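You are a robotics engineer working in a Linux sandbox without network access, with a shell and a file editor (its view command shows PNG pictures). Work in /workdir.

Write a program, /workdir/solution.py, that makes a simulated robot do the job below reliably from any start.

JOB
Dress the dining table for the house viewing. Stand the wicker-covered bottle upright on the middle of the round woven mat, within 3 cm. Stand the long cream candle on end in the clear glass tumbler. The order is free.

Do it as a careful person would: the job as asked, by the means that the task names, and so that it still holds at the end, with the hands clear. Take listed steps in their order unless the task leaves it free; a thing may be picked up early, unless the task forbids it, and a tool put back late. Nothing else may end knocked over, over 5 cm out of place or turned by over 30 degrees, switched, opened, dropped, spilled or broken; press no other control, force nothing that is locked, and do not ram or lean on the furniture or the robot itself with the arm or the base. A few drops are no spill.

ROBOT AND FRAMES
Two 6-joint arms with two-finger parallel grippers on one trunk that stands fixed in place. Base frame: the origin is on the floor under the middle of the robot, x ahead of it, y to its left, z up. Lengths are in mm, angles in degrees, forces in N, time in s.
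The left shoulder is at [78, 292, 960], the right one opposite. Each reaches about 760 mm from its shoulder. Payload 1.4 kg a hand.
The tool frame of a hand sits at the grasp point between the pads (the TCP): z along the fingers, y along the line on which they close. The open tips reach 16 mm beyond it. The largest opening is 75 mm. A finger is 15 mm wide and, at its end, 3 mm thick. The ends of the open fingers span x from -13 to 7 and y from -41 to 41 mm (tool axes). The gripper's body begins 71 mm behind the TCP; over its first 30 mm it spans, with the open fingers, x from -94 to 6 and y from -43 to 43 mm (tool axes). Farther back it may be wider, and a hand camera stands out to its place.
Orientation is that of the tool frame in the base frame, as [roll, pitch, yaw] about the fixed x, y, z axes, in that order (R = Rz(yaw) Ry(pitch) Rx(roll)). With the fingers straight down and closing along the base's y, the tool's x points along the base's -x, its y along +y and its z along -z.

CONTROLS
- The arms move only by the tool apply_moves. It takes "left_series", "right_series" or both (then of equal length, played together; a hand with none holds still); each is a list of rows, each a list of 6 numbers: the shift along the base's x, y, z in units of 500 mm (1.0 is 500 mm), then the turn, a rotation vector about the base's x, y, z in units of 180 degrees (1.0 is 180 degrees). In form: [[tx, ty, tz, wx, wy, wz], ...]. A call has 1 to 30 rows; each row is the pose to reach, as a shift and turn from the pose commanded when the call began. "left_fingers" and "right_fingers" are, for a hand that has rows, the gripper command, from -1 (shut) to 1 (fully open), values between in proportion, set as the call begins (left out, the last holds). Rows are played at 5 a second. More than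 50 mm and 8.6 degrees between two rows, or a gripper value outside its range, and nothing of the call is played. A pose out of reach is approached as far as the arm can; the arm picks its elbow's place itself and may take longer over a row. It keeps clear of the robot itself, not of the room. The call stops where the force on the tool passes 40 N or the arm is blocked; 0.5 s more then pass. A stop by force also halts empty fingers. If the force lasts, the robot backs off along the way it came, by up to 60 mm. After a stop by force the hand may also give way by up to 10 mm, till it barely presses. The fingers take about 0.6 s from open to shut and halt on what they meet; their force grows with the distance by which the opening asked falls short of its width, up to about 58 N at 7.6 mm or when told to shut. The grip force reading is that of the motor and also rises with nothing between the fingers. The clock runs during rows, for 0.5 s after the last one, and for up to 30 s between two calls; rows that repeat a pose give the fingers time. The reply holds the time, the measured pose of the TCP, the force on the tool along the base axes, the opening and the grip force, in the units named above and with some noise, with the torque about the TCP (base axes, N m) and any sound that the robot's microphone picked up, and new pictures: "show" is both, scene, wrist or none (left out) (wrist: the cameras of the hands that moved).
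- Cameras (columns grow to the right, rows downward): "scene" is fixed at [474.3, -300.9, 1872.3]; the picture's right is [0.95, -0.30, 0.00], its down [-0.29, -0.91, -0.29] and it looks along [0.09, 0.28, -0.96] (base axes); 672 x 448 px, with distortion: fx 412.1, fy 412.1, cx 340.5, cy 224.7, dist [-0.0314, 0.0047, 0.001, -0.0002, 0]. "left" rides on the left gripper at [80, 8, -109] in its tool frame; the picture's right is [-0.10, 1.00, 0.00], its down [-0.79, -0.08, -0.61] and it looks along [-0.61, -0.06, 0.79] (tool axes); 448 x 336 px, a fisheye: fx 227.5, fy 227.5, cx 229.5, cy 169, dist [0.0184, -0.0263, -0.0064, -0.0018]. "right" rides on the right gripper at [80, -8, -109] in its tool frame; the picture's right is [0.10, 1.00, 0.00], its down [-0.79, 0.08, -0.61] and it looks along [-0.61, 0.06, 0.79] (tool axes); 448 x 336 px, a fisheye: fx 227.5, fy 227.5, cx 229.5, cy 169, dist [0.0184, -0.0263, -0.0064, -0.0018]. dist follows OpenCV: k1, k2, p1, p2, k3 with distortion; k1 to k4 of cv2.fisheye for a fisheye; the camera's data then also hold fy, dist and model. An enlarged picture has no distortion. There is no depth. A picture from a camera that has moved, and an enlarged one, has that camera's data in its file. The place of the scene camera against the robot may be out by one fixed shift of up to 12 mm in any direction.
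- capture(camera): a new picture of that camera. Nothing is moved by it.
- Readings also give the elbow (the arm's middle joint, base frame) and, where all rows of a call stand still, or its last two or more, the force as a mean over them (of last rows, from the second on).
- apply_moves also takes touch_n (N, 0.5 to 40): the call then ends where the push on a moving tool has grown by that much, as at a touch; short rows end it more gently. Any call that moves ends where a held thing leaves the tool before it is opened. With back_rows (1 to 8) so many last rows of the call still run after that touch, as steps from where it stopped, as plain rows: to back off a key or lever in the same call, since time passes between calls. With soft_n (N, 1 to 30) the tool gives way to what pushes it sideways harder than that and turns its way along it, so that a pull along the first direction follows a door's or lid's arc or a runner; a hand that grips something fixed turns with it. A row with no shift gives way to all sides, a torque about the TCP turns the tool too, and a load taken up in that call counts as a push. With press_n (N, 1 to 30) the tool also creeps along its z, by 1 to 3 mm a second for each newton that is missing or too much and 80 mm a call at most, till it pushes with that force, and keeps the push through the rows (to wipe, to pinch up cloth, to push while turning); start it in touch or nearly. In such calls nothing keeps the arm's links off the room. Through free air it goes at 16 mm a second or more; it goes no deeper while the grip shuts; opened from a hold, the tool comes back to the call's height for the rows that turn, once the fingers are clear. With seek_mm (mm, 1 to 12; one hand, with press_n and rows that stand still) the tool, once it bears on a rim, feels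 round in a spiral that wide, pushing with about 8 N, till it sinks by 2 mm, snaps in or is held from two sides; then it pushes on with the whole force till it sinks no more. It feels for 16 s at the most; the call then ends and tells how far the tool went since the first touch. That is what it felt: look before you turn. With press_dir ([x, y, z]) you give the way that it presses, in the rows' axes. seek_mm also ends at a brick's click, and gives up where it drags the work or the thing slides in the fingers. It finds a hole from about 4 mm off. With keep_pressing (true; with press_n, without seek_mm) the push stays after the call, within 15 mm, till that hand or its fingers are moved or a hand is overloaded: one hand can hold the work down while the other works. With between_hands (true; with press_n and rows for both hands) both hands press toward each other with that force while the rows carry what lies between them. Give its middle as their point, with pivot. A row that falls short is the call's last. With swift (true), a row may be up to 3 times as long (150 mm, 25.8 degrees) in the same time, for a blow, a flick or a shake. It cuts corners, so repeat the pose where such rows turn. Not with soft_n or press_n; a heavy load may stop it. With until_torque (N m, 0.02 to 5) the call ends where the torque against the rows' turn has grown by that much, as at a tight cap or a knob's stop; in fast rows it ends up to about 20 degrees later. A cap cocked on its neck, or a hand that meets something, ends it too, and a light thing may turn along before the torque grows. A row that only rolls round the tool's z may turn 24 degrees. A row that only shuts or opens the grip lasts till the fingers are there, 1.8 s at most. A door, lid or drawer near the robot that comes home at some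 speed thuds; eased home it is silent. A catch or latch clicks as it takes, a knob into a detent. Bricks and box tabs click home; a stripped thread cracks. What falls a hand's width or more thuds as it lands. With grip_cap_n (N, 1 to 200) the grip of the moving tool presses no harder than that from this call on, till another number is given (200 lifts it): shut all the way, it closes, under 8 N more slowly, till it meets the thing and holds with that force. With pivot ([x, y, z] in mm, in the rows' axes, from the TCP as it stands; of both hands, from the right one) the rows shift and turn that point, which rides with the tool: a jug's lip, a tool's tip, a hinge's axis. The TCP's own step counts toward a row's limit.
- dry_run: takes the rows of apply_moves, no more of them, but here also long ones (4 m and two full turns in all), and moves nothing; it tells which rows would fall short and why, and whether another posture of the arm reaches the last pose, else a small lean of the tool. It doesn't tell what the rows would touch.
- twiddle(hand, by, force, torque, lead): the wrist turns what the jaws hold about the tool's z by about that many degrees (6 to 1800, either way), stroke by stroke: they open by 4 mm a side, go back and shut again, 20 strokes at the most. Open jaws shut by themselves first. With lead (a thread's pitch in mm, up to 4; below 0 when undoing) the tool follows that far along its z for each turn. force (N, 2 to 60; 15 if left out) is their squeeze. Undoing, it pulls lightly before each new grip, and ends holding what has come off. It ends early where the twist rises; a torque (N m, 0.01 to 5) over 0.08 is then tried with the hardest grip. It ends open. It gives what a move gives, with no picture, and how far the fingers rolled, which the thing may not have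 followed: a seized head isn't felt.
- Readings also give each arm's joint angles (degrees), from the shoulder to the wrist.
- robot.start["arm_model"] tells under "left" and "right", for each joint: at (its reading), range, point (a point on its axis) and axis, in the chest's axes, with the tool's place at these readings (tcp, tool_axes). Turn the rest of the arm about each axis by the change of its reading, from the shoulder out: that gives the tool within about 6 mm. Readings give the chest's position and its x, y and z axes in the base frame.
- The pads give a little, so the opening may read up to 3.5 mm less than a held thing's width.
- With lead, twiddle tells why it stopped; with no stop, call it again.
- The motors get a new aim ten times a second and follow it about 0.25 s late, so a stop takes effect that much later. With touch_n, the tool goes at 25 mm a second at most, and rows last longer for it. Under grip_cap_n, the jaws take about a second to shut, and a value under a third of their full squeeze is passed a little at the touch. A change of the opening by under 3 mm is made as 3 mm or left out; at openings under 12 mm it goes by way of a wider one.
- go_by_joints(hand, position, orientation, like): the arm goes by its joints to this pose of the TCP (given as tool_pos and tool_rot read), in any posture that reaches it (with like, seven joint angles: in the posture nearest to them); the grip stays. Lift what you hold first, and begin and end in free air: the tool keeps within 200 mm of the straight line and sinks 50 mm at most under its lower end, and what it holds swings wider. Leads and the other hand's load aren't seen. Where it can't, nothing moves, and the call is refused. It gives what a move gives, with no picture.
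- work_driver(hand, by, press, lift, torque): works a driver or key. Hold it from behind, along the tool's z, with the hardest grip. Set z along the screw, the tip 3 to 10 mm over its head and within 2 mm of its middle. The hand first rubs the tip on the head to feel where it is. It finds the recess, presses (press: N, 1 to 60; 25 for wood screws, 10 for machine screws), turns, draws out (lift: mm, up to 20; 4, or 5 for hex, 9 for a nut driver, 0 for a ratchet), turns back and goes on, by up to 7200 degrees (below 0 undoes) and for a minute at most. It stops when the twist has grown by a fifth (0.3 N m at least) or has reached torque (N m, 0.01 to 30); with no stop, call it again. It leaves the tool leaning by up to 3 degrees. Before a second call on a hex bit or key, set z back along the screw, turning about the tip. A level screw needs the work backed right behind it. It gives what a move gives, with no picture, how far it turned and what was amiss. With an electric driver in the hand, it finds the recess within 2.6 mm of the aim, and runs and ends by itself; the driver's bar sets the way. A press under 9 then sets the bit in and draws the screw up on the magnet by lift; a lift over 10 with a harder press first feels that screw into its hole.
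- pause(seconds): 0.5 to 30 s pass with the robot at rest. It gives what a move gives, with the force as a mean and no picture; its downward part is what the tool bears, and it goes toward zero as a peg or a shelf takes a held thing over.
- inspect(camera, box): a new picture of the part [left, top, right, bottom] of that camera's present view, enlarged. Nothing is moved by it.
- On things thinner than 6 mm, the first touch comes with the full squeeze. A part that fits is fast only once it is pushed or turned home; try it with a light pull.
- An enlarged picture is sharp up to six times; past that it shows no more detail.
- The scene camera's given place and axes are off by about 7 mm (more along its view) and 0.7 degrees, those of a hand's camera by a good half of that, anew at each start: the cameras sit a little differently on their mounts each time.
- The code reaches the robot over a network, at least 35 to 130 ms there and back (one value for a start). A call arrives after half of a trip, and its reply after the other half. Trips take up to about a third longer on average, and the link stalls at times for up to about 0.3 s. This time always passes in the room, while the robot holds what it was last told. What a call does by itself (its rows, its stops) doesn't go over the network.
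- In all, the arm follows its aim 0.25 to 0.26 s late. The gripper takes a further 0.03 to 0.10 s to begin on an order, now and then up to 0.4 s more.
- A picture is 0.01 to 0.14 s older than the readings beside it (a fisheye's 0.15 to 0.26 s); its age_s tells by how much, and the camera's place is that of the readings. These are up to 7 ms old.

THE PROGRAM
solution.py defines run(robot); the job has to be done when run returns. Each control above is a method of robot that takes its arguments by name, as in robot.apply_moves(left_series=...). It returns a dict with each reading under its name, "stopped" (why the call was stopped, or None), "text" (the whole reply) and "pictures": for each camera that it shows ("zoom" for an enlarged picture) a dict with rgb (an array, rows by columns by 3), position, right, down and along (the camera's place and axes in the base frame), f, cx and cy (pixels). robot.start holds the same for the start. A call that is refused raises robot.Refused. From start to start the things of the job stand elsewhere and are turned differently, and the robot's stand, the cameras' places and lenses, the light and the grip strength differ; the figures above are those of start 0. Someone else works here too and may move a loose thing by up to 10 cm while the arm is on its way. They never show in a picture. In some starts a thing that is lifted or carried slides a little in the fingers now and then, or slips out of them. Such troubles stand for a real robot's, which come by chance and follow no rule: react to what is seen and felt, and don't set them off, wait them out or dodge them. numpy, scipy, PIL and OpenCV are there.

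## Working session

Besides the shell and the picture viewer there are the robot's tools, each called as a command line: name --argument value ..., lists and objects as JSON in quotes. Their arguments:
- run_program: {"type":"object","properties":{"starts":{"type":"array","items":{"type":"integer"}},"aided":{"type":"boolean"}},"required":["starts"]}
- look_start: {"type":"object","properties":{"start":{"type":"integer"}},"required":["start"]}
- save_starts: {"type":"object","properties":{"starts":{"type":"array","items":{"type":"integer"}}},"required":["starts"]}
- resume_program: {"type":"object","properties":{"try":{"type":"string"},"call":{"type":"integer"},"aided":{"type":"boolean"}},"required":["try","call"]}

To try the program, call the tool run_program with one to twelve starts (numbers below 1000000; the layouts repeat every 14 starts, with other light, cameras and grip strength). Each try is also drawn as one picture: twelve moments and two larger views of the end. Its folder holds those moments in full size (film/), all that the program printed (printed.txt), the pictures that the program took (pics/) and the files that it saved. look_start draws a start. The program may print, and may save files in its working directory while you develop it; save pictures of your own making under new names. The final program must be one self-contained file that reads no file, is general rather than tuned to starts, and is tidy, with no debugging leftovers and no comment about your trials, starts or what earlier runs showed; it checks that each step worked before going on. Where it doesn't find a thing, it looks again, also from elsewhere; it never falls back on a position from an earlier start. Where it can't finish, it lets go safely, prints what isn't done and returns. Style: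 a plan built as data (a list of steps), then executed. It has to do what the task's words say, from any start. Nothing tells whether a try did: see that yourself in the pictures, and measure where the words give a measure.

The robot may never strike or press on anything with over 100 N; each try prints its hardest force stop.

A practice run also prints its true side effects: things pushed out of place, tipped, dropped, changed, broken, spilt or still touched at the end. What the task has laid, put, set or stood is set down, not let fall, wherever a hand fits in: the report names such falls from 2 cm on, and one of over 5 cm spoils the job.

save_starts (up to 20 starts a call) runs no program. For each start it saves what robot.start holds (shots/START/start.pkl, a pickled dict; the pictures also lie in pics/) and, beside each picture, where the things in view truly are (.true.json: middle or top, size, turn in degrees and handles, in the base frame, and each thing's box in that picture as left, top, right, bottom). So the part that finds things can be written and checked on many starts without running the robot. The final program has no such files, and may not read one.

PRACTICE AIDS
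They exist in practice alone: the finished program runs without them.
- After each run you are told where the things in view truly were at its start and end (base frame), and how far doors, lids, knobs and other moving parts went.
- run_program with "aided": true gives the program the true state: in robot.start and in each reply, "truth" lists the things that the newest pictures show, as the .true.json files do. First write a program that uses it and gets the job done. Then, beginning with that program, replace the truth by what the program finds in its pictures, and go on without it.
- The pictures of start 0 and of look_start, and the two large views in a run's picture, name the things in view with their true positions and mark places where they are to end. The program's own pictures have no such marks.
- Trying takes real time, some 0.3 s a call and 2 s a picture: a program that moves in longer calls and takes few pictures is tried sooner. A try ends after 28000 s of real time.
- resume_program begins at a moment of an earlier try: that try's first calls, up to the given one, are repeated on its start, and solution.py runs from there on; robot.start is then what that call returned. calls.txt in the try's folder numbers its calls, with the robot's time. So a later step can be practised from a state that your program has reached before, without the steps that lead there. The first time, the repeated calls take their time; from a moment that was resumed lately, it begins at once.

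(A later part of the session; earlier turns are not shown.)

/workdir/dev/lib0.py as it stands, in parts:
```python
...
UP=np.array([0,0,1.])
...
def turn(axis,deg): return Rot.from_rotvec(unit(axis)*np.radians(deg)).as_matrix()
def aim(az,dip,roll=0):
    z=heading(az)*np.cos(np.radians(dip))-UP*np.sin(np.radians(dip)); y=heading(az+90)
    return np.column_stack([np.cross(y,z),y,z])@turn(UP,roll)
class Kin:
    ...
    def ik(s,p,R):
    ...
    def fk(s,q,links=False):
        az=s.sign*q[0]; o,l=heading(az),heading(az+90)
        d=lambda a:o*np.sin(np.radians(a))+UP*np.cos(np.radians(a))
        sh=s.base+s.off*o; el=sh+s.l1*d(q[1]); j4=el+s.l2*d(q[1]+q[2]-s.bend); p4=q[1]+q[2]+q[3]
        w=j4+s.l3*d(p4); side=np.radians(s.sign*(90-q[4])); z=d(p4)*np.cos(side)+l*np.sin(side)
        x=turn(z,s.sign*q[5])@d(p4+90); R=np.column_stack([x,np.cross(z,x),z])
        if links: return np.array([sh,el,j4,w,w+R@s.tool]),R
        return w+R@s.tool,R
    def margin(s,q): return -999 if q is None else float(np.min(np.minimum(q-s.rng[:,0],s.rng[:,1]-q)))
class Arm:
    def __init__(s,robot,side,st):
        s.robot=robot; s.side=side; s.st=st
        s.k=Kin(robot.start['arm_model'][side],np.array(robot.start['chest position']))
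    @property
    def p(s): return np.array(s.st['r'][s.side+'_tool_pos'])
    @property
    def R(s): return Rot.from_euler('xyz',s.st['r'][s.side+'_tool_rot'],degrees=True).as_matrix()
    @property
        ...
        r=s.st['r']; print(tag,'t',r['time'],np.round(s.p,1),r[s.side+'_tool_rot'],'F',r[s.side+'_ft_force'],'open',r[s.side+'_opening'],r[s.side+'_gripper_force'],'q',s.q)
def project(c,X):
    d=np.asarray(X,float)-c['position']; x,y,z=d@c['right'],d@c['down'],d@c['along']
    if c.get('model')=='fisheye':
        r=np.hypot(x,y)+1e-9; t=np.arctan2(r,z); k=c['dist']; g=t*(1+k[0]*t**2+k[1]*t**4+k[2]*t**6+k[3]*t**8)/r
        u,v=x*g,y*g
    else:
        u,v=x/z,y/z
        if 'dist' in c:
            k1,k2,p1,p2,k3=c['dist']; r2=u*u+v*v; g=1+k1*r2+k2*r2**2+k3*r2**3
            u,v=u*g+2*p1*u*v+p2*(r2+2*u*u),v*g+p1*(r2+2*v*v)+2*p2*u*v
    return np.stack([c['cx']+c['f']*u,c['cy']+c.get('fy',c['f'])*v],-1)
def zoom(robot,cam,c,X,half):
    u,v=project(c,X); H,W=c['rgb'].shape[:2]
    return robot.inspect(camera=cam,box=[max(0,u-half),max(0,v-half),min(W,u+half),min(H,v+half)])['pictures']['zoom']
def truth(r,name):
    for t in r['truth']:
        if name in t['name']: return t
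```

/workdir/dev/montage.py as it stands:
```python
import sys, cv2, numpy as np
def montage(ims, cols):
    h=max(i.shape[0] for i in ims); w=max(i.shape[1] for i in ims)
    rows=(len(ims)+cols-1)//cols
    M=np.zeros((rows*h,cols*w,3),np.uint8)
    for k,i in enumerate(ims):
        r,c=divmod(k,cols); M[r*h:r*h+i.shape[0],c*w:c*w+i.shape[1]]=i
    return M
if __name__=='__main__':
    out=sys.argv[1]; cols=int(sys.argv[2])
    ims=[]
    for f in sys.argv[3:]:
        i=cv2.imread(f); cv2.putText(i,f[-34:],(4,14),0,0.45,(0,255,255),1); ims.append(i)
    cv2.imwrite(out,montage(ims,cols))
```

```bash
cd /workdir && python3 - <<'E'
s=open('dev/lib0.py').read()
a=s.index("class Arm:"); b=s.index("def project")
s=s[:a]+'''np.set_printoptions(suppress=True,linewidth=200,precision=1)
class Arm:
    def __init__(s,robot,side,st):
        s.robot=robot; s.side=side; s.st=st
        s.k=Kin(robot.start['arm_model'][side],np.array(robot.start['chest position']))
        s.cmd=(s.p,s.R); s.log=[]
    @property
    def p(s): return np.array(s.st['r'][s.side+'_tool_pos'])
    @property
    def R(s): return Rot.from_euler('xyz',s.st['r'][s.side+'_tool_rot'],degrees=True).as_matrix()
    @property
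    def q(s): return np.array(s.st['r'][s.side+'_joint angles'])[[0,1,3,4,5,6]]
    def play(s,poses,fingers=None,**kw):
        for i in range(0,len(poses),30):
            p0,R0=s.cmd
            ch=poses[i:i+30]
            rows=[list((p-p0)/500)+list(Rot.from_matrix(R@R0.T).as_rotvec()/np.pi) for p,R in ch]
            a={s.side+'_series':rows}
            if fingers is not None: a[s.side+'_fingers']=fingers
            k=dict(kw)
            if i+30<len(poses): k.pop('show',None)
            r=s.robot.apply_moves(**a,**k); s.st['r']=r
            s.cmd=ch[-1]
            if r['stopped']: print('STOPPED',r['stopped']); s.cmd=(s.p,s.R); break
        return r
    def line(s,p,R=None,step=25,hold=0,**kw):
        p0,R0=s.cmd; R=R0 if R is None else R; p=np.asarray(p,float)
        v=Rot.from_matrix(R@R0.T).as_rotvec()
        n=max(1,int(np.ceil(max(np.linalg.norm(p-p0)/step,np.degrees(np.linalg.norm(v))/6))))
        return s.play([(p0+(p-p0)*i/n,Rot.from_rotvec(v*i/n).as_matrix()@R0) for i in range(1,n+1)]+[(p,R)]*hold,**kw)
    def toq(s,q1,step=30,hold=0,**kw):
        q0=s.k.ik(*s.cmd); n=1
        while True:
            P=[s.k.fk(q0+(q1-q0)*i/n) for i in range(n+1)]
            if all(np.linalg.norm(a[0]-b[0])<step and Rot.from_matrix(a[1]@b[1].T).magnitude()<np.radians(6) for a,b in zip(P,P[1:])): break
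            n+=1
        return s.play(P[1:]+[P[-1]]*hold,**kw)
    def joints(s,p,R,**kw):
        q1=s.k.ik(np.asarray(p,float),R); print('goto',np.round(q1),round(s.k.margin(q1)))
        return s.toq(q1,**kw)
    def grip(s,f,n=6,**kw): return s.play([s.cmd]*n,fingers=f,**kw)
    def wait(s,t=1): s.st['r']=s.robot.pause(seconds=t)
    def say(s,tag=''):
        r=s.st['r']; print(tag,'t',r['time'],s.p,'dp',s.p-s.cmd[0],'dq',s.q-s.k.ik(*s.cmd),'F',r[s.side+'_ft_force'],'o',r[s.side+'_opening'],r[s.side+'_gripper_force'])
def show(r,*names):
    for n in names:
        t=truth(r,n); print('    ',n,t and [t[k] for k in ('centre','yaw','tilt','foot_top_z')])
'''+s[b:]
open('dev/lib0.py','w').write(s)
E
cat > dev/e3.py <<'E'
def run(robot):
    st={'r':robot.start}; L=Arm(robot,'left',st); A=Arm(robot,'right',st)
    sc=robot.start['pictures']['scene']
    b=np.array(truth(robot.start,'stopper')['centre']); b[2]=978
    A.grip(1,3); A.say('start')
    A.line(A.p+[-30,0,140],aim(0,60)); A.say('up'); A.wait(); A.say('w')
    R=aim(-5,20)
    g=b+R@[0,0,0]
    r=A.joints(g-R[:,2]*90,R,show='both'); A.say(); A.wait(); A.say('w');A.wait(); A.say('w')
    for d in ([0,0,3],[0,0,3],[0,0,3],[0,0,3],[0,0,-6],[0,0,-6],[0,0,-6],[0,0,6],[0,6,0],[0,6,0],[0,-6,0],[0,-6,0]):
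        A.line(A.cmd[0]+d,hold=1); A.say(str(d))
    r=A.line(g-R[:,2]*45,R,step=12,show='wrist'); A.say()
    r=A.line(g,R,step=8,hold=2); A.say('at')
    A.wait(); A.say('w')
    r=A.grip(-1,show='both'); A.say('grip'); show(r,'stopper','demi')
    for i in range(5):
        r=A.line(A.cmd[0]+[0,0,20],step=5,hold=1,show='scene'); A.say('lift'); show(r,'stopper','demi')
    A.wait(3); A.say('w')
    r=robot.capture(camera='right'); show(r,'stopper','demi')
    qc=A.k.ik(*A.cmd); qt=A.k.ik(g+[0,0,40],R)
    for i in range(3):
        qc=A.k.ik(*A.cmd)+qt-A.q
        r=A.toq(qc,step=5,hold=1,show='scene'); A.say('fix'); print('   err',A.q-qt); show(r,'stopper','demi')
    for i in range(5):
        qc=A.k.ik(*A.cmd); q1=A.k.ik(g,R)
        r=A.toq(qc+(q1-qc)/(5-i),step=5,hold=1,show='scene'); A.say('down'); show(r,'demi')
    r=A.grip(1,show='both'); A.say('open'); show(r,'stopper','demi')
    r=A.line(A.p-A.R[:,2]*90,step=12,show='both'); A.say('back'); show(r,'stopper','demi')
E
cat dev/lib0.py dev/e3.py > solution.py
```

```text
(no output)
```

run_program --starts '[5]' --aided true

```text
start 5: the program ran to its end; ended at 59 s after 39 calls; force stops 0; side effects: none; picture: runs/006_start5/film.png
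truly, at the start (base frame, mm): wicker demijohn middle [549.0, -340.0, 883.0], turned -90.0 degrees; round seagrass mat middle [541.0, -42.0, 759.0], turned -91.0 degrees; dinner candle middle [554.0, 273.0, 761.0], turned 10.0 degrees; tumbler middle [500.0, 385.0, 796.0], turned -145.0 degrees; green stopper middle [550.0, -340.0, 1014.0], turned -90.0 degrees; woven place mat middle [548.0, -25.0, 752.0], its own corners [[409.0, -253.0, 753.0], [686.0, -234.0, 753.0], [690.0, 196.0, 753.0], [382.0, 169.0, 753.0]], 94% lying open
truly, at the end (base frame, mm): wicker demijohn middle [528.0, -327.0, 883.0], turned -90.0 degrees; round seagrass mat middle [541.0, -42.0, 759.0], turned -91.0 degrees; dinner candle middle [554.0, 273.0, 761.0], turned 10.0 degrees; tumbler middle [500.0, 385.0, 796.0], turned -145.0 degrees; green stopper middle [529.0, -327.0, 1014.0], turned -90.0 degrees; woven place mat middle [548.0, -25.0, 752.0], its own corners [[409.0, -253.0, 753.0], [686.0, -234.0, 753.0], [690.0, 196.0, 753.0], [382.0, 169.0, 753.0]], 94% lying open
, 1028.0], -92.0, 14, [1009.0, 1047.0]]
     demi [[504.0, -334.0, 900.0], -92.0, 14, [747.0, 1054.0]]
STOPPED stopped in row 8 (right hand): the arm was blocked; the commanded pose is now the measured one
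fix t 43.1 [ 533.8 -339.1  986.5] dp [0. 0. 0.] dq [-0.  -0.1  0.   0.  -0.  -0.1] F [1.6, -0.3, -1.7] o 37.4 53.7
   err [-0.1  1.  -0.7  8.2 -0.  -0.3]
     stopper [[540.0, -342.0, 1021.0], -91.0, 8, [1003.0, 1038.0]]
     demi [[523.0, -333.0, 891.0], -91.0, 8, [743.0, 1038.0]]
fix t 45.5 [ 536.7 -339.   987.8] dp [-13.6   0.8 -30.1] dq [ 0.   0.9  0.4  5.2  0.  -0.2] F [-2.9, 0.1, -2.7] o 37.4 53.2
   err [ 0.   1.   0.4  5.2  0.1 -0.2]
     stopper [[543.0, -342.0, 1021.0], -91.0, 8, [1004.0, 1039.0]]
     demi [[525.0, -333.0, 891.0], -91.0, 8, [743.0, 1039.0]]
fix t 47.7 [ 543.1 -341.   988.1] dp [-17.3  -0.4 -60.9] dq [-0.1  2.8  1.7  6.7  0.2 -0.3] F [-3.6, 0.9, -6.6] o 37.4 52.9
   err [-0.1  1.9  1.3  1.4  0.2 -0.1]
     stopper [[547.0, -343.0, 1021.0], -91.0, 6, [1004.0, 1037.0]]
     demi [[536.0, -335.0, 890.0], -91.0, 6, [745.0, 1034.0]]
down t 49.1 [ 544.7 -340.4  986.4] dp [-14.5   0.2 -48.2] dq [ 0.   2.2  1.   5.9  0.4 -0.2] F [0.2, -0.6, -5.1] o 37.4 52.5
     demi [[538.0, -336.0, 889.0], -91.0, 5, [745.0, 1032.0]]
down t 50.4 [ 546.6 -340.4  985.9] dp [-11.    0.1 -34.3] dq [ 0.   1.5  0.7  4.3  0.4 -0.2] F [-0.5, -0.3, -1.9] o 37.4 52.7
     demi [[539.0, -336.0, 889.0], -91.0, 6, [745.0, 1033.0]]
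down t 51.8 [ 548.  -341.1  985.5] dp [ -7.5  -0.7 -20.5] dq [-0.1  0.8  0.4  3.1  0.2 -0.1] F [-1.3, 0.5, -1.0] o 37.4 52.3
     demi [[540.0, -336.0, 889.0], -91.0, 6, [745.0, 1034.0]]
down t 53.2 [ 549.  -341.1  985.2] dp [-4.  -0.9 -6.7] dq [-0.1 -0.   0.1  1.6  0.2 -0. ] F [-2.4, 1.3, -0.6] o 37.4 52.7
     demi [[541.0, -336.0, 889.0], -91.0, 6, [744.0, 1035.0]]
down t 54.6 [ 552.3 -340.5  984.8] dp [ 2.3 -0.5  6.8] dq [ 0.  -0.3 -0.6  0.1  0.2  0.1] F [-2.0, 0.6, 0.9] o 37.4 53.3
     demi [[543.0, -336.0, 890.0], -91.0, 7, [744.0, 1036.0]]
open t 56.6 [ 557.7 -340.   995.2] dp [ 7.7 -0.  17.2] dq [ 0.  -0.3 -0.6 -2.6 -0.1  0.1] F [-2.6, 0.5, 0.0] o 74.9 0.0
     stopper [[529.0, -327.0, 1014.0], -90.0, 0, [1000.0, 1028.0]]
     demi [[528.0, -327.0, 883.0], -90.0, 0, [750.0, 1016.0]]
back t 58.7 [ 485.2 -333.3 1045.8] dp [13.5 -0.5 25. ] dq [ 0.1  0.4 -1.1 -4.7  0.1  0.2] F [0.3, 0.6, -1.1] o 74.9 0.0
     stopper [[529.0, -327.0, 1014.0], -90.0, 0, [1000.0, 1028.0]]
     demi [[528.0, -327.0, 883.0], -90.0, 0, [750.0, 1016.0]]
```

```bash
cd /workdir && head -42 $(ls -d runs/* | tail -1)/printed.txt | cut -c1-170
```

```text
start t 1.2 [ 306.4 -300.4  884.4] dp [ 0.  -0.1  0. ] dq [-0.1 -0.1 -0.  -0.   0.   0. ] F [0.0, 0.2, -0.8] o 74.9 0.2
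up t 3.0 [ 276.7 -300.7 1020.4] dp [ 0.3 -0.3 -4. ] dq [ 0.  -0.   0.9 -0.6  0.2  0.1] F [-2.1, 0.3, -3.9] o 74.9 0.0
w t 4.5 [ 275.8 -300.8 1020.9] dp [-0.6 -0.4 -3.5] dq [ 0.  -0.   0.8 -0.4  0.2  0.1] F [-0.3, -0.1, -2.1] o 74.9 0.0
goto [ -4. -13. 137. -13.  91.   0.] 38
 t 6.9 [ 465.8 -330.8 1013.1] dp [0.1 1.8 4.3] dq [ 0.4 -0.5 -0.5  0.8  0.2 -0.3] F [1.4, 1.0, 2.7] o 74.9 0.0
w t 8.5 [ 465.5 -331.3 1013. ] dp [-0.2  1.3  4.2] dq [ 0.3 -0.5 -0.5  0.8  0.2 -0.3] F [0.1, 0.6, 2.9] o 74.9 0.0
w t 10.1 [ 465.4 -331.3 1012.8] dp [-0.3  1.3  4. ] dq [ 0.3 -0.5 -0.5  0.8  0.2 -0.3] F [0.5, 1.1, 3.0] o 74.9 0.2
[0, 0, 3] t 11.0 [ 465.3 -331.3 1012.8] dp [-0.4  1.3  1. ] dq [ 0.3 -0.2  0.1  0.   0.2 -0.3] F [-0.9, 0.3, -1.2] o 74.9 0.0
[0, 0, 3] t 12.0 [ 464.7 -331.2 1011.7] dp [-1.   1.4 -3.1] dq [ 0.3  0.   0.6 -0.3  0.2 -0.3] F [-0.4, 0.6, -2.1] o 74.9 0.1
[0, 0, 3] t 12.9 [ 463.9 -332.6 1011.7] dp [-1.8  0.  -6.1] dq [-0.   0.2  0.7 -0.2 -0.1 -0.2] F [2.5, -1.3, -1.2] o 74.9 0.0
[0, 0, 3] t 13.9 [ 464.2 -332.7 1013.6] dp [-1.5 -0.1 -7.2] dq [-0.   0.4  0.8 -0.5 -0.1 -0.2] F [0.2, 0.2, -1.9] o 74.9 0.1
[0, 0, -6] t 14.9 [ 466.  -332.3 1016. ] dp [0.3 0.3 1.2] dq [ 0.1 -0.1 -0.3  0.4 -0.1 -0.2] F [1.8, 0.3, 1.5] o 74.9 0.0
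[0, 0, -6] t 15.8 [ 465.3 -332.7 1012.1] dp [-0.4 -0.1  3.3] dq [-0.  -0.5 -0.2  0.3 -0.1 -0.2] F [-0.5, 0.8, 2.2] o 74.9 0.1
[0, 0, -6] t 16.8 [ 465.6 -332.8 1005.7] dp [-0.1 -0.2  2.9] dq [-0.  -0.3 -0.3  0.4 -0.1 -0.2] F [0.6, 0.4, 1.6] o 74.9 0.0
[0, 0, 6] t 17.8 [ 464.6 -333.4 1004.7] dp [-1.1 -0.8 -4.1] dq [-0.2  0.1  0.7 -0.7 -0.2 -0.2] F [2.2, 0.1, -2.3] o 74.9 0.0
[0, 6, 0] t 18.7 [ 465.  -328.6 1004.2] dp [-0.7 -2.  -4.6] dq [-0.5  0.2  0.6 -0.6 -0.6 -0.2] F [-1.7, 0.0, -1.5] o 74.9 0.0
[0, 6, 0] t 19.7 [ 465.2 -322.1 1004.4] dp [-0.5 -1.5 -4.4] dq [-0.4  0.3  0.5 -0.7 -0.5 -0.3] F [0.3, -1.0, -2.2] o 74.9 0.0
[0, -6, 0] t 20.7 [ 464.7 -325.9 1003.9] dp [-1.   0.7 -4.9] dq [ 0.1  0.2  0.6 -0.3  0.   0.2] F [-0.8, 1.1, -3.0] o 74.9 0.1
[0, -6, 0] t 21.6 [ 464.9 -332.6 1005.2] dp [-0.8  0.  -3.6] dq [-0.1  0.1  0.4 -0.3 -0.1  0.2] F [-2.1, 0.1, -2.5] o 74.9 0.1
 t 23.0 [ 503.5 -336.2  989. ] dp [-4.4  0.1 -4.4] dq [-0.1 -0.5  0.8  0.4 -0.1  0.2] F [-7.6, 1.1, -0.2] o 74.9 0.0
at t 25.2 [ 545.8 -339.4  974.9] dp [-4.2  0.6 -3.1] dq [-0.1 -0.5  0.7  0.5 -0.1  0.2] F [-4.1, -0.7, -0.1] o 74.9 0.1
w t 26.7 [ 545.9 -339.4  975. ] dp [-4.1  0.6 -3. ] dq [-0.1 -0.5  0.7  0.5 -0.1  0.2] F [-3.3, 0.2, 0.9] o 74.9 0.0
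grip t 28.9 [ 547.7 -341.5  978.6] dp [-2.3 -1.5  0.6] dq [ 0.  -0.4  0.5 -0.   0.2 -1.9] F [-3.5, 0.6, -0.6] o 37.4 54.3
     stopper [[551.0, -343.0, 1015.0], -90.0, 1, [1001.0, 1030.0]]
     demi [[549.0, -342.0, 884.0], -90.0, 1, [750.0, 1018.0]]
lift t 30.5 [ 547.6 -342.2  980. ] dp [ -2.4  -2.2 -18. ] dq [ 0.   1.5  1.5 -1.5  0.3 -2.1] F [0.5, -0.7, -6.2] o 37.4 54.5
     stopper [[551.0, -344.0, 1016.0], -90.0, 1, [1001.0, 1030.0]]
     demi [[549.0, -342.0, 884.0], -90.0, 1, [749.0, 1019.0]]
lift t 32.1 [ 543.1 -341.6  983.5] dp [ -6.9  -1.6 -34.5] dq [ 0.   2.3  1.9  0.3  0.5 -1.6] F [-0.2, -0.9, -7.9] o 37.4 54.1
     stopper [[547.0, -344.0, 1018.0], -91.0, 3, [1002.0, 1033.0]]
     demi [[540.0, -340.0, 887.0], -91.0, 3, [747.0, 1026.0]]
lift t 33.6 [ 537.5 -340.3  987.5] dp [-12.5  -0.3 -50.5] dq [ 0.1  2.9  2.2  2.9  0.5 -1.2] F [2.0, -1.0, -10.3] o 37.4 53.8
     stopper [[544.0, -344.0, 1020.0], -91.0, 7, [1004.0, 1037.0]]
     demi [[528.0, -338.0, 890.0], -91.0, 7, [745.0, 1035.0]]
lift t 35.2 [ 531.3 -340.7  990.4] dp [-18.7  -0.7 -67.6] dq [-0.1  3.5  3.1  4.7  0.5 -1. ] F [0.9, 0.5, -11.4] o 37.4 53.7
     stopper [[539.0, -343.0, 1022.0], -91.0, 10, [1004.0, 1040.0]]
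     demi [[516.0, -336.0, 893.0], -91.0, 10, [743.0, 1042.0]]
lift t 36.8 [ 524.7 -339.9  996.6] dp [-25.3   0.1 -81.4] dq [ 0.   3.8  3.5  7.3  0.5 -0.8] F [-5.4, 0.4, -14.4] o 37.4 54.1
     stopper [[534.0, -343.0, 1027.0], -92.0, 14, [1008.0, 1047.0]]
     demi [[503.0, -334.0, 900.0], -92.0, 14, [746.0, 1054.0]]
w t 40.4 [ 525.  -340.4  997.2] dp [-25.   -0.4 -80.8] dq [-0.1  3.7  3.4  7.3  0.5 -0.8] F [0.1, -0.8, -11.7] o 37.4 53.8
     stopper [[534.0, -343.0, 1028.0], -92.0, 14, [1009.0, 1047.0]]
```

```bash
cd /workdir && cat >> dev/lib0.py <<'E'
KS=np.array([80,80,80,18,10,10.])
def give(k,q):
    z=k.fk(q)[0][2]
    return np.array([(k.fk(q+0.1*e)[0][2]-z)/np.radians(0.1)/1000 for e in np.eye(6)])/KS*57.3
def playq(A,qs,**kw): return A.play([A.k.fk(q) for q in qs],**kw)
E
cat > dev/e4.py <<'E'
def run(robot):
    st={'r':robot.start}; L=Arm(robot,'left',st); A=Arm(robot,'right',st); k=A.k
    sc=robot.start['pictures']['scene']
    b=np.array(truth(robot.start,'stopper')['centre']); b[2]=980
    m=np.array(truth(robot.start,'seagrass')['centre'])
    A.line(A.p+[-30,0,140],aim(0,60))
    R=aim(-5,25)
    g=b+[3,0,0]
    r=A.joints(g-R[:,2]*90,R)
    r=A.line(g,R,step=8,hold=2); A.say('at')
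    for dz in (-15,0,15,30,42):
        A.line(g+[0,0,dz+(3 if dz>-15 else -3)],R,step=5,hold=1); A.grip(-1,8,grip_cap_n=8); A.say('probe'); r=A.grip(1,4,show='scene'); show(r,'stopper')
    A.line(g+[0,0,-3],R,step=5,hold=1)
    r=A.grip(-1,show='both',grip_cap_n=200); A.say('grip'); show(r,'stopper','demi')
    zoom(robot,'right',r['pictures']['right'],A.p,70)
    p0,R0=A.p,A.R; q0=A.q; W=12.
    print(give(k,q0))
    r=playq(A,[q0+give(k,q0)*W*i/15 for i in range(1,16)]+[q0+give(k,q0)*W],show='scene'); A.say('loaded'); print('err',A.q-q0); show(r,'stopper','demi')
    qs=[k.ik(p0+[0,0,4*i],R0) for i in range(1,11)]
    r=playq(A,[q+give(k,q)*W for q in qs+qs[-1:]],show='scene'); A.say('lifted'); print('err',A.q-qs[-1]); show(r,'stopper','demi')
    q=qs[-1]; bias=np.zeros(6)
    for i in range(2):
        db=q-A.q
        r=playq(A,[q+give(k,q)*W+bias+db*j/4 for j in (1,2,3,4,4)],show='scene'); bias+=db; A.say('fix'); print('err',A.q-q); show(r,'stopper','demi')
        if r['stopped']: return
    if A.p[2]-p0[2]<30: return
    d=m-np.array(truth(r,'demi')['centre']); d[2]=0
    n=28; s=[(1-np.cos(np.pi*i/n))/2 for i in range(1,n+1)]
    qs=[k.ik(p0+[0,0,40]+d*t,turn(UP,33*t)@R0) for t in s]
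    r=playq(A,[q+give(k,q)*W+bias for q in qs+qs[-1:]],show='scene'); A.say('over'); print('err',A.q-qs[-1],give(k,qs[-1])); show(r,'stopper','demi')
    R1=turn(UP,33)@R0
    qs=[k.ik(p0+d+[0,0,40-3*i],R1) for i in range(1,11)]
    r=playq(A,[q+give(k,q)*W+bias for q in qs+qs[-1:]],show='scene'); A.say('down'); print('err',A.q-qs[-1]); show(r,'stopper','demi')
    q=qs[-1]
    r=playq(A,[q+(give(k,q)*W+bias)*(1-i/15) for i in list(range(1,16))+[15]],show='scene'); A.say('unloaded'); print('err',A.q-q); show(r,'stopper','demi')
    r=A.grip(1,show='both'); A.say('open'); show(r,'stopper','demi')
    r=A.line(A.p-A.R[:,2]*90,step=12,show='both'); A.say('back'); show(r,'stopper','demi')
E
cat dev/lib0.py dev/e4.py > solution.py
```

```text
(no output)
```

run_program --starts '[5]' --aided true

```text
start 5: the program ran to its end; ended at 77 s after 30 calls; force stops 0; side effects: none; picture: runs/007_start5/film.png
truly, at the start (base frame, mm): wicker demijohn middle [549.0, -340.0, 883.0], turned -90.0 degrees; round seagrass mat middle [541.0, -42.0, 759.0], turned -91.0 degrees; dinner candle middle [554.0, 273.0, 761.0], turned 10.0 degrees; tumbler middle [500.0, 385.0, 796.0], turned -145.0 degrees; green stopper middle [550.0, -340.0, 1014.0], turned -90.0 degrees; woven place mat middle [548.0, -25.0, 752.0], its own corners [[409.0, -253.0, 753.0], [686.0, -234.0, 753.0], [690.0, 196.0, 753.0], [382.0, 169.0, 753.0]], 94% lying open
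truly, at the end (base frame, mm): wicker demijohn middle [532.0, -338.0, 883.0], turned -90.0 degrees; round seagrass mat middle [541.0, -42.0, 759.0], turned -91.0 degrees; dinner candle middle [554.0, 273.0, 761.0], turned 10.0 degrees; tumbler middle [500.0, 385.0, 796.0], turned -145.0 degrees; green stopper middle [533.0, -338.0, 1014.0], turned -90.0 degrees; woven place mat middle [548.0, -25.0, 752.0], its own corners [[409.0, -253.0, 753.0], [686.0, -234.0, 753.0], [690.0, 196.0, 753.0], [382.0, 169.0, 753.0]], 94% lying open
-0.2 -0.7  0.9  0.1 -0.4]
     stopper [[550.0, -341.0, 1015.0], -90.0, 1, [1001.0, 1030.0]]
     demi [[548.0, -340.0, 884.0], -90.0, 1, [750.0, 1018.0]]
STOPPED stopped in row 8 (right hand): the held thing left the tool; the commanded pose is now the measured one
lifted t 56.8 [ 570.2 -340.8 1104.4] dp [0. 0. 0.] dq [-0.   0.   0.  -0.   0.1  0.1] F [0.2, -0.2, -0.4] o 0.0 42.1
err [ 0.  -3.5 -1.8 -9.5  0.  -0.1]
     stopper [[533.0, -338.0, 1014.0], -90.0, 0, [1000.0, 1028.0]]
     demi [[532.0, -338.0, 883.0], -90.0, 0, [750.0, 1016.0]]
fix t 58.3 [ 556.6 -340.  1048.1] dp [ 2.1  0.1 10.6] dq [ 0.  -0.5 -0.6 -0.4  0.  -0. ] F [-1.0, -0.3, 1.9] o 0.0 42.2
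err [ 0.  -1.1 -2.5  1.5  0.   0.1]
     stopper [[533.0, -338.0, 1014.0], -90.0, 0, [1000.0, 1028.0]]
     demi [[532.0, -338.0, 883.0], -90.0, 0, [750.0, 1016.0]]
fix t 59.9 [ 553.4 -339.4 1029.3] dp [ 2.8  0.5 15.7] dq [ 0.1 -1.1 -0.7 -0.6  0.   0.1] F [-1.5, -0.1, 3.9] o 0.0 42.3
err [ 0.  -0.5 -0.1 -0.2  0.   0.1]
     stopper [[533.0, -338.0, 1014.0], -90.0, 0, [1000.0, 1028.0]]
     demi [[532.0, -338.0, 883.0], -90.0, 0, [750.0, 1016.0]]
over t 66.3 [ 558.9  -47.2 1022.2] dp [-0.7 -2.2  3.4] dq [-0.  -0.8  0.7 -0.6  0.4  0.1] F [-4.6, -2.8, -1.6] o 0.0 42.2
err [-0.1 -0.8  1.2 -0.2  0.3  0.1] [ 0.  -0.4 -0.3 -0.6 -0.  -0. ]
     stopper [[533.0, -338.0, 1014.0], -90.0, 0, [1000.0, 1028.0]]
     demi [[532.0, -338.0, 883.0], -90.0, 0, [750.0, 1016.0]]
down t 69.1 [559.1 -46.2 995.4] dp [-0.1 -1.   7. ] dq [-0.  -0.8 -0.2  0.4  0.2  0.1] F [0.8, -0.1, 1.8] o 0.0 41.8
err [-0.1 -0.8  0.4  0.8  0.1  0.1]
     stopper [[533.0, -338.0, 1014.0], -90.0, 0, [1000.0, 1028.0]]
     demi [[532.0, -338.0, 883.0], -90.0, 0, [750.0, 1016.0]]
unloaded t 72.9 [561.2 -44.8 995.8] dp [-0.8 -1.   2. ] dq [ 0.  -0.4  0.1  0.2  0.2  0.1] F [-2.5, -0.7, 0.3] o 0.0 42.3
err [ 0.  -0.4  0.1  0.2  0.2  0.1]
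     stopper [[533.0, -338.0, 1014.0], -90.0, 0, [1000.0, 1028.0]]
     demi [[532.0, -338.0, 883.0], -90.0, 0, [750.0, 1016.0]]
open t 75.1 [561.  -44.4 995.8] dp [-1.  -0.6  2. ] dq [ 0.  -0.4  0.1  0.2  0.2  0.2] F [-1.5, -0.7, 1.0] o 74.9 0.1
     stopper [[533.0, -338.0, 1014.0], -90.0, 0, [1000.0, 1028.0]]
     demi [[532.0, -338.0, 883.0], -90.0, 0, [750.0, 1016.0]]
back t 77.3 [ 492.6  -81.1 1034.7] dp [4.1 1.8 2. ] dq [ 0.1  0.7 -0.7 -0.4  0.3  0.2] F [7.0, 2.9, -0.1] o 74.9 0.0
     stopper [[533.0, -338.0, 1014.0], -90.0, 0, [1000.0, 1028.0]]
     demi [[532.0, -338.0, 883.0], -90.0, 0, [750.0, 1016.0]]
```

```bash
cd /workdir && head -27 $(ls -d runs/* | tail -1)/printed.txt | cut -c1-170;  python3 dev/montage.py dev/m1.png 4 $(ls -d runs/* | tail -1)/pics/*zoom.png
```

```text
goto [ -4. -11. 129.  -2.  91.   0.] 46
at t 7.5 [ 550.1 -338.6  976.5] dp [-2.9  1.4 -3.5] dq [ 0.2 -0.2  0.5  0.4 -0.  -0.3] F [-3.2, 0.6, -1.3] o 74.9 0.1
probe t 13.0 [ 555.4 -339.8  970.5] dp [2.4 0.2 8.5] dq [ 0.1 -0.6 -0.2 -0.6  0.1 -0.2] F [-0.2, -0.3, 2.7] o 43.7 6.3
     stopper [[550.0, -340.0, 1014.0], -90.0, 0, [1000.0, 1028.0]]
probe t 20.9 [ 552.4 -340.7  975. ] dp [-0.6 -0.7 -8. ] dq [ 0.   0.7  0.5 -0.5 -0.  -1. ] F [0.4, 0.6, 0.0] o 41.0 7.8
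     stopper [[550.0, -340.0, 1014.0], -90.0, 0, [1000.0, 1028.0]]
probe t 28.6 [ 554.3 -338.8  989.7] dp [ 1.3  1.2 -8.3] dq [ 0.   1.1  0.1 -0.4 -0.2 -0.2] F [2.4, -0.5, -3.0] o 38.6 5.7
     stopper [[550.0, -340.0, 1014.0], -90.0, 0, [1000.0, 1028.0]]
probe t 36.2 [ 552.  -340.1 1006.2] dp [-1.  -0.1 -6.8] dq [-0.1  0.5  0.4 -0.2 -0.2 -0.2] F [2.5, 0.2, 0.2] o 39.4 5.7
     stopper [[550.0, -340.0, 1014.0], -90.0, 0, [1000.0, 1028.0]]
probe t 44.0 [ 553.  -340.3 1018.6] dp [ 0.  -0.3 -6.4] dq [-0.1  0.6  0.3 -0.2 -0.1 -0.1] F [1.0, 0.1, 0.2] o 39.4 7.1
     stopper [[550.0, -340.0, 1014.0], -90.0, 0, [1000.0, 1028.0]]
grip t 50.5 [ 553.  -339.8  983.8] dp [0.  0.2 6.8] dq [ 0.1 -0.8 -0.1  0.2 -0.  -1.1] F [-3.4, 0.6, 1.1] o 37.8 54.4
     stopper [[550.0, -341.0, 1015.0], -90.0, 0, [1001.0, 1029.0]]
     demi [[549.0, -340.0, 883.0], -90.0, 0, [750.0, 1017.0]]
[ 0.  -0.3 -0.3 -0.6  0.  -0. ]
loaded t 54.3 [ 553.4 -340.5  988. ] dp [-21.6   1.1 -89.7] dq [ 0.   3.9  3.   8.6  0.  -0.4] F [0.7, 0.9, -11.6] o 37.8 54.4
err [ 0.  -0.2 -0.7  0.9  0.1 -0.4]
     stopper [[550.0, -341.0, 1015.0], -90.0, 1, [1001.0, 1030.0]]
     demi [[548.0, -340.0, 884.0], -90.0, 1, [750.0, 1018.0]]
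STOPPED stopped in row 8 (right hand): the held thing left the tool; the commanded pose is now the measured one
lifted t 56.8 [ 570.2 -340.8 1104.4] dp [0. 0. 0.] dq [-0.   0.   0.  -0.   0.1  0.1] F [0.2, -0.2, -0.4] o 0.0 42.1
err [ 0.  -3.5 -1.8 -9.5  0.  -0.1]
     stopper [[533.0, -338.0, 1014.0], -90.0, 0, [1000.0, 1028.0]]
     demi [[532.0, -338.0, 883.0], -90.0, 0, [750.0, 1016.0]]
fix t 58.3 [ 556.6 -340.  1048.1] dp [ 2.1  0.1 10.6] dq [ 0.  -0.5 -0.6 -0.4  0.  -0. ] F [-1.0, -0.3, 1.9] o 0.0 42.2
err [ 0.  -1.1 -2.5  1.5  0.   0.1]
```

View /workdir/dev/m1.png

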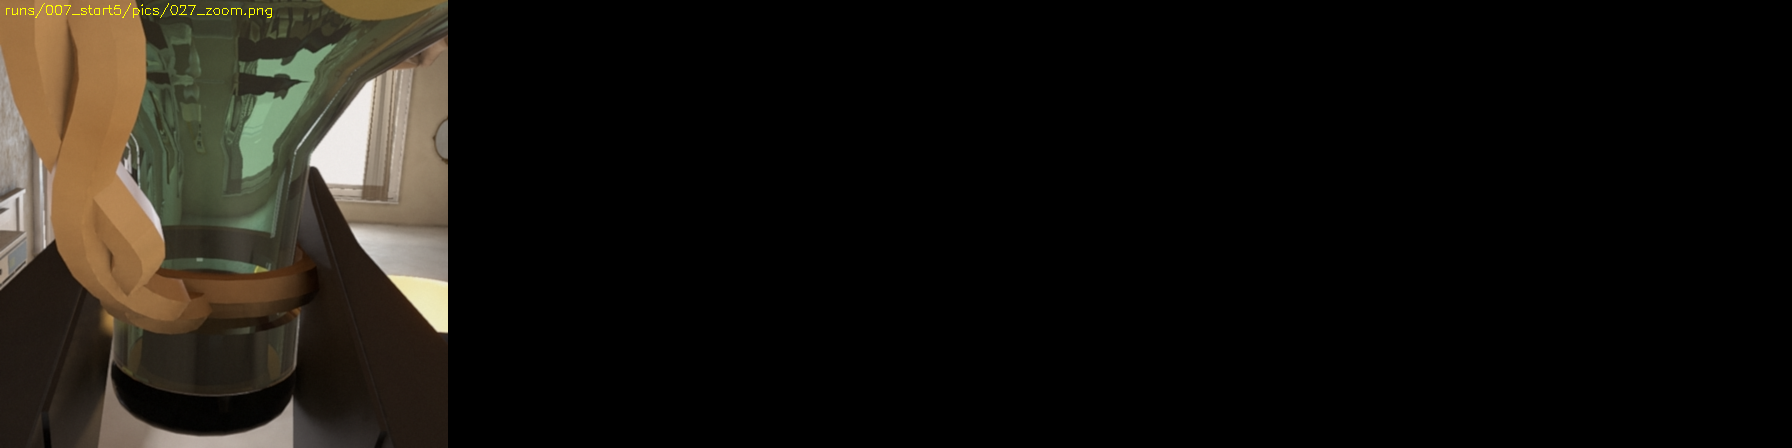

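```bash
cd /workdir && python3 - <<'E'
s=open('dev/e4.py').read()
a=s.index("    for dz in (-15"); b=s.index("    r=A.grip(-1,show='both',grip_cap_n=200)")
s=s[:a]+s[b:]
s=s.replace("b[2]=980","b[2]=986").replace("    zoom(robot,'right',r['pictures']['right'],A.p,70)\n","").replace("    print(give(k,q0))\n","")
s=s.replace("show(r,'stopper','demi')","show(r,'demi')").replace("A.say('lifted');","A.say('lifted')\n    if r['stopped']: show(r,'demi','stopper'); return\n    pass;").replace("range(2):","range(1):")
open('dev/e4.py','w').write(s)
E
cat dev/lib0.py dev/e4.py > solution.py
```

```text
(no output)
```

run_program --starts '[6,11,19]' --aided true

```text
start 6: the program crashed; ended at 28 s after 10 calls; force stops 0; side effects: demijohn is still touched; demijohn/cap is still touched; picture: runs/008_start6/film.png
truly, at the start (base frame, mm): wicker demijohn middle [499.0, -340.0, 883.0], turned -90.0 degrees; round seagrass mat middle [491.0, -42.0, 759.0], turned -91.0 degrees; dinner candle middle [342.0, 303.0, 761.0], turned -131.0 degrees; tumbler middle [496.0, 371.0, 796.0], turned 25.0 degrees; green stopper middle [500.0, -340.0, 1014.0], turned -90.0 degrees; woven place mat middle [498.0, -25.0, 752.0], its own corners [[359.0, -253.0, 753.0], [636.0, -234.0, 753.0], [640.0, 196.0, 753.0], [332.0, 169.0, 753.0]], 94% lying open
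truly, at the end (base frame, mm): wicker demijohn middle [495.0, -49.0, 896.0], turned -53.0 degrees; round seagrass mat middle [490.0, -43.0, 759.0], turned -91.0 degrees; dinner candle middle [342.0, 303.0, 761.0], turned -131.0 degrees; tumbler middle [496.0, 371.0, 796.0], turned 25.0 degrees; green stopper middle [494.0, -48.0, 1029.0], turned -56.0 degrees; woven place mat middle [498.0, -25.0, 752.0], its own corners [[358.0, -253.0, 753.0], [636.0, -234.0, 753.0], [640.0, 196.0, 753.0], [332.0, 169.0, 753.0]], 93% lying open
 982.9] dp [-3.9  0.4 -3.1] dq [-0.2 -0.3  0.4  0.7 -0.4 -0.1] F [-3.7, 2.1, 0.0] o 75.1 0.1
grip t 9.3 [ 501.2 -340.3  985.9] dp [-1.8 -0.3 -0.1] dq [ 0.  -0.3  0.4 -0.1  0.1 -0. ] F [-3.1, 0.0, 0.3] o 37.4 53.8
     demi [[499.0, -340.0, 883.0], -90.0, 0, [750.0, 1016.0]]
loaded t 13.2 [ 501.7 -339.1  989.2] dp [-23.    3.1 -82.2] dq [ 0.1  3.4  3.   8.6  0.  -0.1] F [1.8, -1.0, -8.4] o 37.4 54.1
err [ 0.1 -0.2 -0.7  1.   0.  -0.1]
     demi [[498.0, -340.0, 883.0], -90.0, 0, [750.0, 1017.0]]
lifted t 16.0 [ 495.7 -339.9 1020.3] dp [-23.9   2.1 -92.7] dq [-0.   3.4  3.8  9.5 -0.1 -0.1] F [0.0, 0.2, -12.8] o 37.4 54.2
err [-0.  -0.2  0.   1.9 -0.1 -0.1]
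     demi [[489.0, -339.0, 914.0], -90.0, 2, [778.0, 1050.0]]
fix t 17.6 [ 497.6 -340.  1023.6] dp [-25.3   2.5 -95.4] dq [-0.1  3.3  3.5 11.2 -0.3 -0.2] F [-0.8, 0.3, -12.1] o 37.4 53.8
err [-0.1 -0.1 -0.3  1.6 -0.1 -0.1]
     demi [[492.0, -339.0, 917.0], -90.0, 1, [782.0, 1053.0]]
over t 24.2 [ 497.3  -47.  1035.5] dp [-20.3 -13.2 -92.5] dq [-0.2  2.4  3.9 10.4 -0.1  0.4] F [-4.3, -2.9, -11.6] o 37.0 51.0
err [-0.2 -1.6  0.1  0.8  0.2  0.6] [ 0.  -0.4 -0.3 -0.6  0.  -0. ]
     demi [[495.0, -49.0, 926.0], -53.0, 1, [791.0, 1061.0]]
STOPPED stopped in row 11 (right hand): the arm was blocked (hand on something outside); the commanded pose is now the measured one
down t 27.5 [ 495.8  -47.5 1002.3] dp [0. 0. 0.] dq [-0.  0. -0.  0.  0. -0.] F [0.4, 1.2, -1.0] o 37.0 50.6
err [-0.2 -1.2 -1.2  3.9  0.2  0.6]
     demi [[495.0, -49.0, 896.0], -53.0, 1, [761.0, 1031.0]]
Traceback (most recent call last):
  File "solution.py", line 142, in run
    r=playq(A,[q+(give(k,q)*W+bias)*(1-i/15) for i in list(range(1,16))+[15]],show='scene'); A.say('unloaded'); print('err',A.q-q); show(r,'demi')
  File "solution.py", line 110, in playq
    def playq(A,qs,**kw): return A.play([A.k.fk(q) for q in qs],**kw)
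                                 ~~~~~~^^^^^^^^^^^^^^^^^^^^^^^^^^^^^^
  File "solution.py", line 63, in play
    r=s.robot.apply_moves(**a,**k); s.st['r']=r
Refused: row 1 steps farther than a row can; nothing moved

start 11: the program crashed; ended at 15 s after 6 calls; force stops 0; side effects: demijohn is still touched; demijohn/cap is still touched; picture: runs/008_start11/film.png
truly, at the start (base frame, mm): wicker demijohn middle [599.0, -340.0, 883.0], turned -90.0 degrees; round seagrass mat middle [591.0, -42.0, 759.0], turned -91.0 degrees; dinner candle middle [474.0, 343.0, 761.0], turned -1.0 degrees; tumbler middle [504.0, 460.0, 796.0], turned -6.0 degrees; green stopper middle [600.0, -340.0, 1014.0], turned -90.0 degrees; padded stool middle [165.0, -625.0, 331.0], turned -98.0 degrees
truly, at the end (base frame, mm): wicker demijohn middle [598.0, -340.0, 884.0], turned -89.0 degrees; round seagrass mat middle [591.0, -42.0, 759.0], turned -91.0 degrees; dinner candle middle [474.0, 343.0, 761.0], turned -1.0 degrees; tumbler middle [504.0, 460.0, 796.0], turned -6.0 degrees; green stopper middle [600.0, -341.0, 1015.0], turned -90.0 degrees; woven place mat middle [598.0, -25.0, 752.0], its own corners [[459.0, -253.0, 753.0], [736.0, -234.0, 753.0], [740.0, 196.0, 753.0], [432.0, 169.0, 753.0]], 94% lying open
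goto [ -4.  -0. 118.  -2.  91.   1.] 57
at t 7.9 [ 598.7 -339.5  985. ] dp [-4.3  0.5 -1. ] dq [-0.  -0.7  0.9  0.3 -0.  -0.1] F [-5.0, 0.5, -0.7] o 75.0 0.0
grip t 10.2 [ 602.8 -345.6  992.5] dp [-0.2 -5.6  6.5] dq [-0.2 -0.7  0.3 -0.8  0.9 -1.5] F [-4.9, 0.1, 0.0] o 36.9 53.7
     demi [[599.0, -341.0, 884.0], -90.0, 1, [749.0, 1019.0]]
STOPPED stopped in row 16 (right hand): the arm was blocked; the commanded pose is now the measured one
loaded t 14.6 [ 602.1 -345.5  992.9] dp [0. 0. 0.] dq [-0.  -0.  -0.   0.1  0.1  0. ] F [-1.6, 0.4, -0.1] o 36.7 53.9
err [ 0.1 -0.1 -0.3  0.9  0.1 -0.8]
     demi [[598.0, -340.0, 884.0], -89.0, 1, [749.0, 1018.0]]
Traceback (most recent call last):
  File "solution.py", line 125, in run
    r=playq(A,[q+give(k,q)*W for q in qs+qs[-1:]],show='scene'); A.say('lifted')
  File "solution.py", line 110, in playq
    def playq(A,qs,**kw): return A.play([A.k.fk(q) for q in qs],**kw)
                                 ~~~~~~^^^^^^^^^^^^^^^^^^^^^^^^^^^^^^
  File "solution.py", line 63, in play
    r=s.robot.apply_moves(**a,**k); s.st['r']=r
Refused: row 1 steps farther than a row can; nothing moved

start 19: the program ran to its end; ended at 19 s after 7 calls; force stops 0; side effects: demijohn is still touched; demijohn/cap is still touched; picture: runs/008_start19/film.png
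truly, at the start (base frame, mm): wicker demijohn middle [549.0, -340.0, 883.0], turned -90.0 degrees; round seagrass mat middle [541.0, -42.0, 759.0], turned -91.0 degrees; dinner candle middle [554.0, 273.0, 761.0], turned 10.0 degrees; tumbler middle [500.0, 385.0, 796.0], turned -145.0 degrees; green stopper middle [550.0, -340.0, 1014.0], turned -90.0 degrees; woven place mat middle [548.0, -25.0, 752.0], its own corners [[409.0, -253.0, 753.0], [686.0, -234.0, 753.0], [690.0, 196.0, 753.0], [382.0, 169.0, 753.0]], 94% lying open
truly, at the end (base frame, mm): wicker demijohn middle [528.0, -335.0, 884.0], turned -90.0 degrees; round seagrass mat middle [541.0, -42.0, 759.0], turned -91.0 degrees; dinner candle middle [554.0, 273.0, 761.0], turned 10.0 degrees; tumbler middle [500.0, 385.0, 796.0], turned -145.0 degrees; green stopper middle [530.0, -337.0, 1017.0], turned -90.0 degrees; woven place mat middle [548.0, -25.0, 752.0], its own corners [[409.0, -253.0, 753.0], [686.0, -234.0, 753.0], [690.0, 196.0, 753.0], [382.0, 169.0, 753.0]], 94% lying open
goto [ -4. -12. 127.  -1.  91.   0.] 48
at t 7.5 [ 549.4 -339.3  983.5] dp [-3.6  0.7 -2.5] dq [ 0.2 -0.3  0.3  0.9  0.2 -0.1] F [-4.6, 0.0, -0.6] o 75.0 0.1
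grip t 9.7 [ 551.7 -339.8  986.6] dp [-1.3  0.2  0.6] dq [ 0.1 -0.3  0.3  0.   0.  -0.6] F [-2.0, 1.0, 0.7] o 38.2 54.6
     demi [[549.0, -340.0, 883.0], -90.0, 0, [750.0, 1016.0]]
loaded t 13.7 [ 552.2 -340.3  990.2] dp [-21.6   1.3 -88.9] dq [ 0.   3.9  3.1  8.4  0.  -0.5] F [0.0, 1.1, -11.5] o 38.2 54.8
err [ 0.  -0.2 -0.6  0.8  0.1 -0.5]
     demi [[548.0, -340.0, 883.0], -90.0, 0, [750.0, 1016.0]]
lifted t 16.5 [ 546.7 -340.  1019.6] dp [ -21.9    1.3 -101. ] dq [ 0.   4.1  3.7  9.7  0.1 -0.3] F [0.3, 0.3, -13.6] o 38.2 55.3
err [ 0.   0.1 -0.1  2.1  0.1 -0.4]
     demi [[539.0, -339.0, 912.0], -90.0, 2, [775.0, 1049.0]]
STOPPED stopped in row 5 (right hand): the arm was blocked (hand on something outside); the commanded pose is now the measured one
fix t 18.6 [ 529.2 -336.6  989.6] dp [0. 0. 0.] dq [-0.   0.1 -0.  -0.  -0.1 -0. ] F [0.3, 1.5, -2.7] o 37.9 54.9
err [ 0.1  1.   0.5  7.8 -0.3 -0.3]
     demi [[528.0, -335.0, 884.0], -90.0, 1, [749.0, 1018.0]]
```

```bash
cd /workdir && cat > dev/e5.py <<'E'
def run(robot):
    st={'r':robot.start}; A=Arm(robot,'right',st); k=A.k
    b=np.array(truth(robot.start,'stopper')['centre']); b[2]=984
    A.line(A.p+[-30,0,140],aim(0,60))
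    R=aim(-5,25)
    g=b+[3,0,0]
    r=A.joints(g-R[:,2]*90,R)
    r=A.line(g,R,step=8,hold=2)
    r=A.grip(-1)
    p0,R0=A.p,A.R; q0=A.q; W=12.5
    def cmd(d,w=W): 
        q=k.ik(p0+d,R0); return q+give(k,q)*w
    def go(tag,qs):
        before=A.p
        r=playq(A,qs); c=k.fk(qs[-1])
        print(tag,len(qs),'t',r['time'],'z',round(A.p[2]-p0[2],1),'lag',round(np.linalg.norm(A.p-c[0]),1),round(np.degrees(Rot.from_matrix(A.R@c[1].T).magnitude()),1),A.q-qs[-1],r['right_ft_force'])
        return r['stopped']
    def lift(x=0):
        qa=k.ik(*A.cmd); qb=cmd(np.array([x,0,0]))
        return go('lift',[qa+(qb-qa)*i/8 for i in range(1,9)]+[cmd(np.array([x,0,8*i])) for i in range(1,6)])
    lift()
    x=0
    if go('hold',[cmd(np.array([0,0,40]))]*10): lift()
    if go('slow down',[cmd(np.array([0,0,40-i])) for i in range(1,16)]): lift()
    if go('up',[cmd(np.array([0,0,25+3*i])) for i in range(1,6)]): lift()
    for j in range(10):
        s=go('out',[cmd(np.array([x+4*i,0,40])) for i in range(1,5)]); x+=16
        if s or go('hold',[cmd(np.array([x,0,40]))]*3):
            if lift(x): break
E
cat dev/lib0.py dev/e5.py > solution.py
```

```text
(no output)
```

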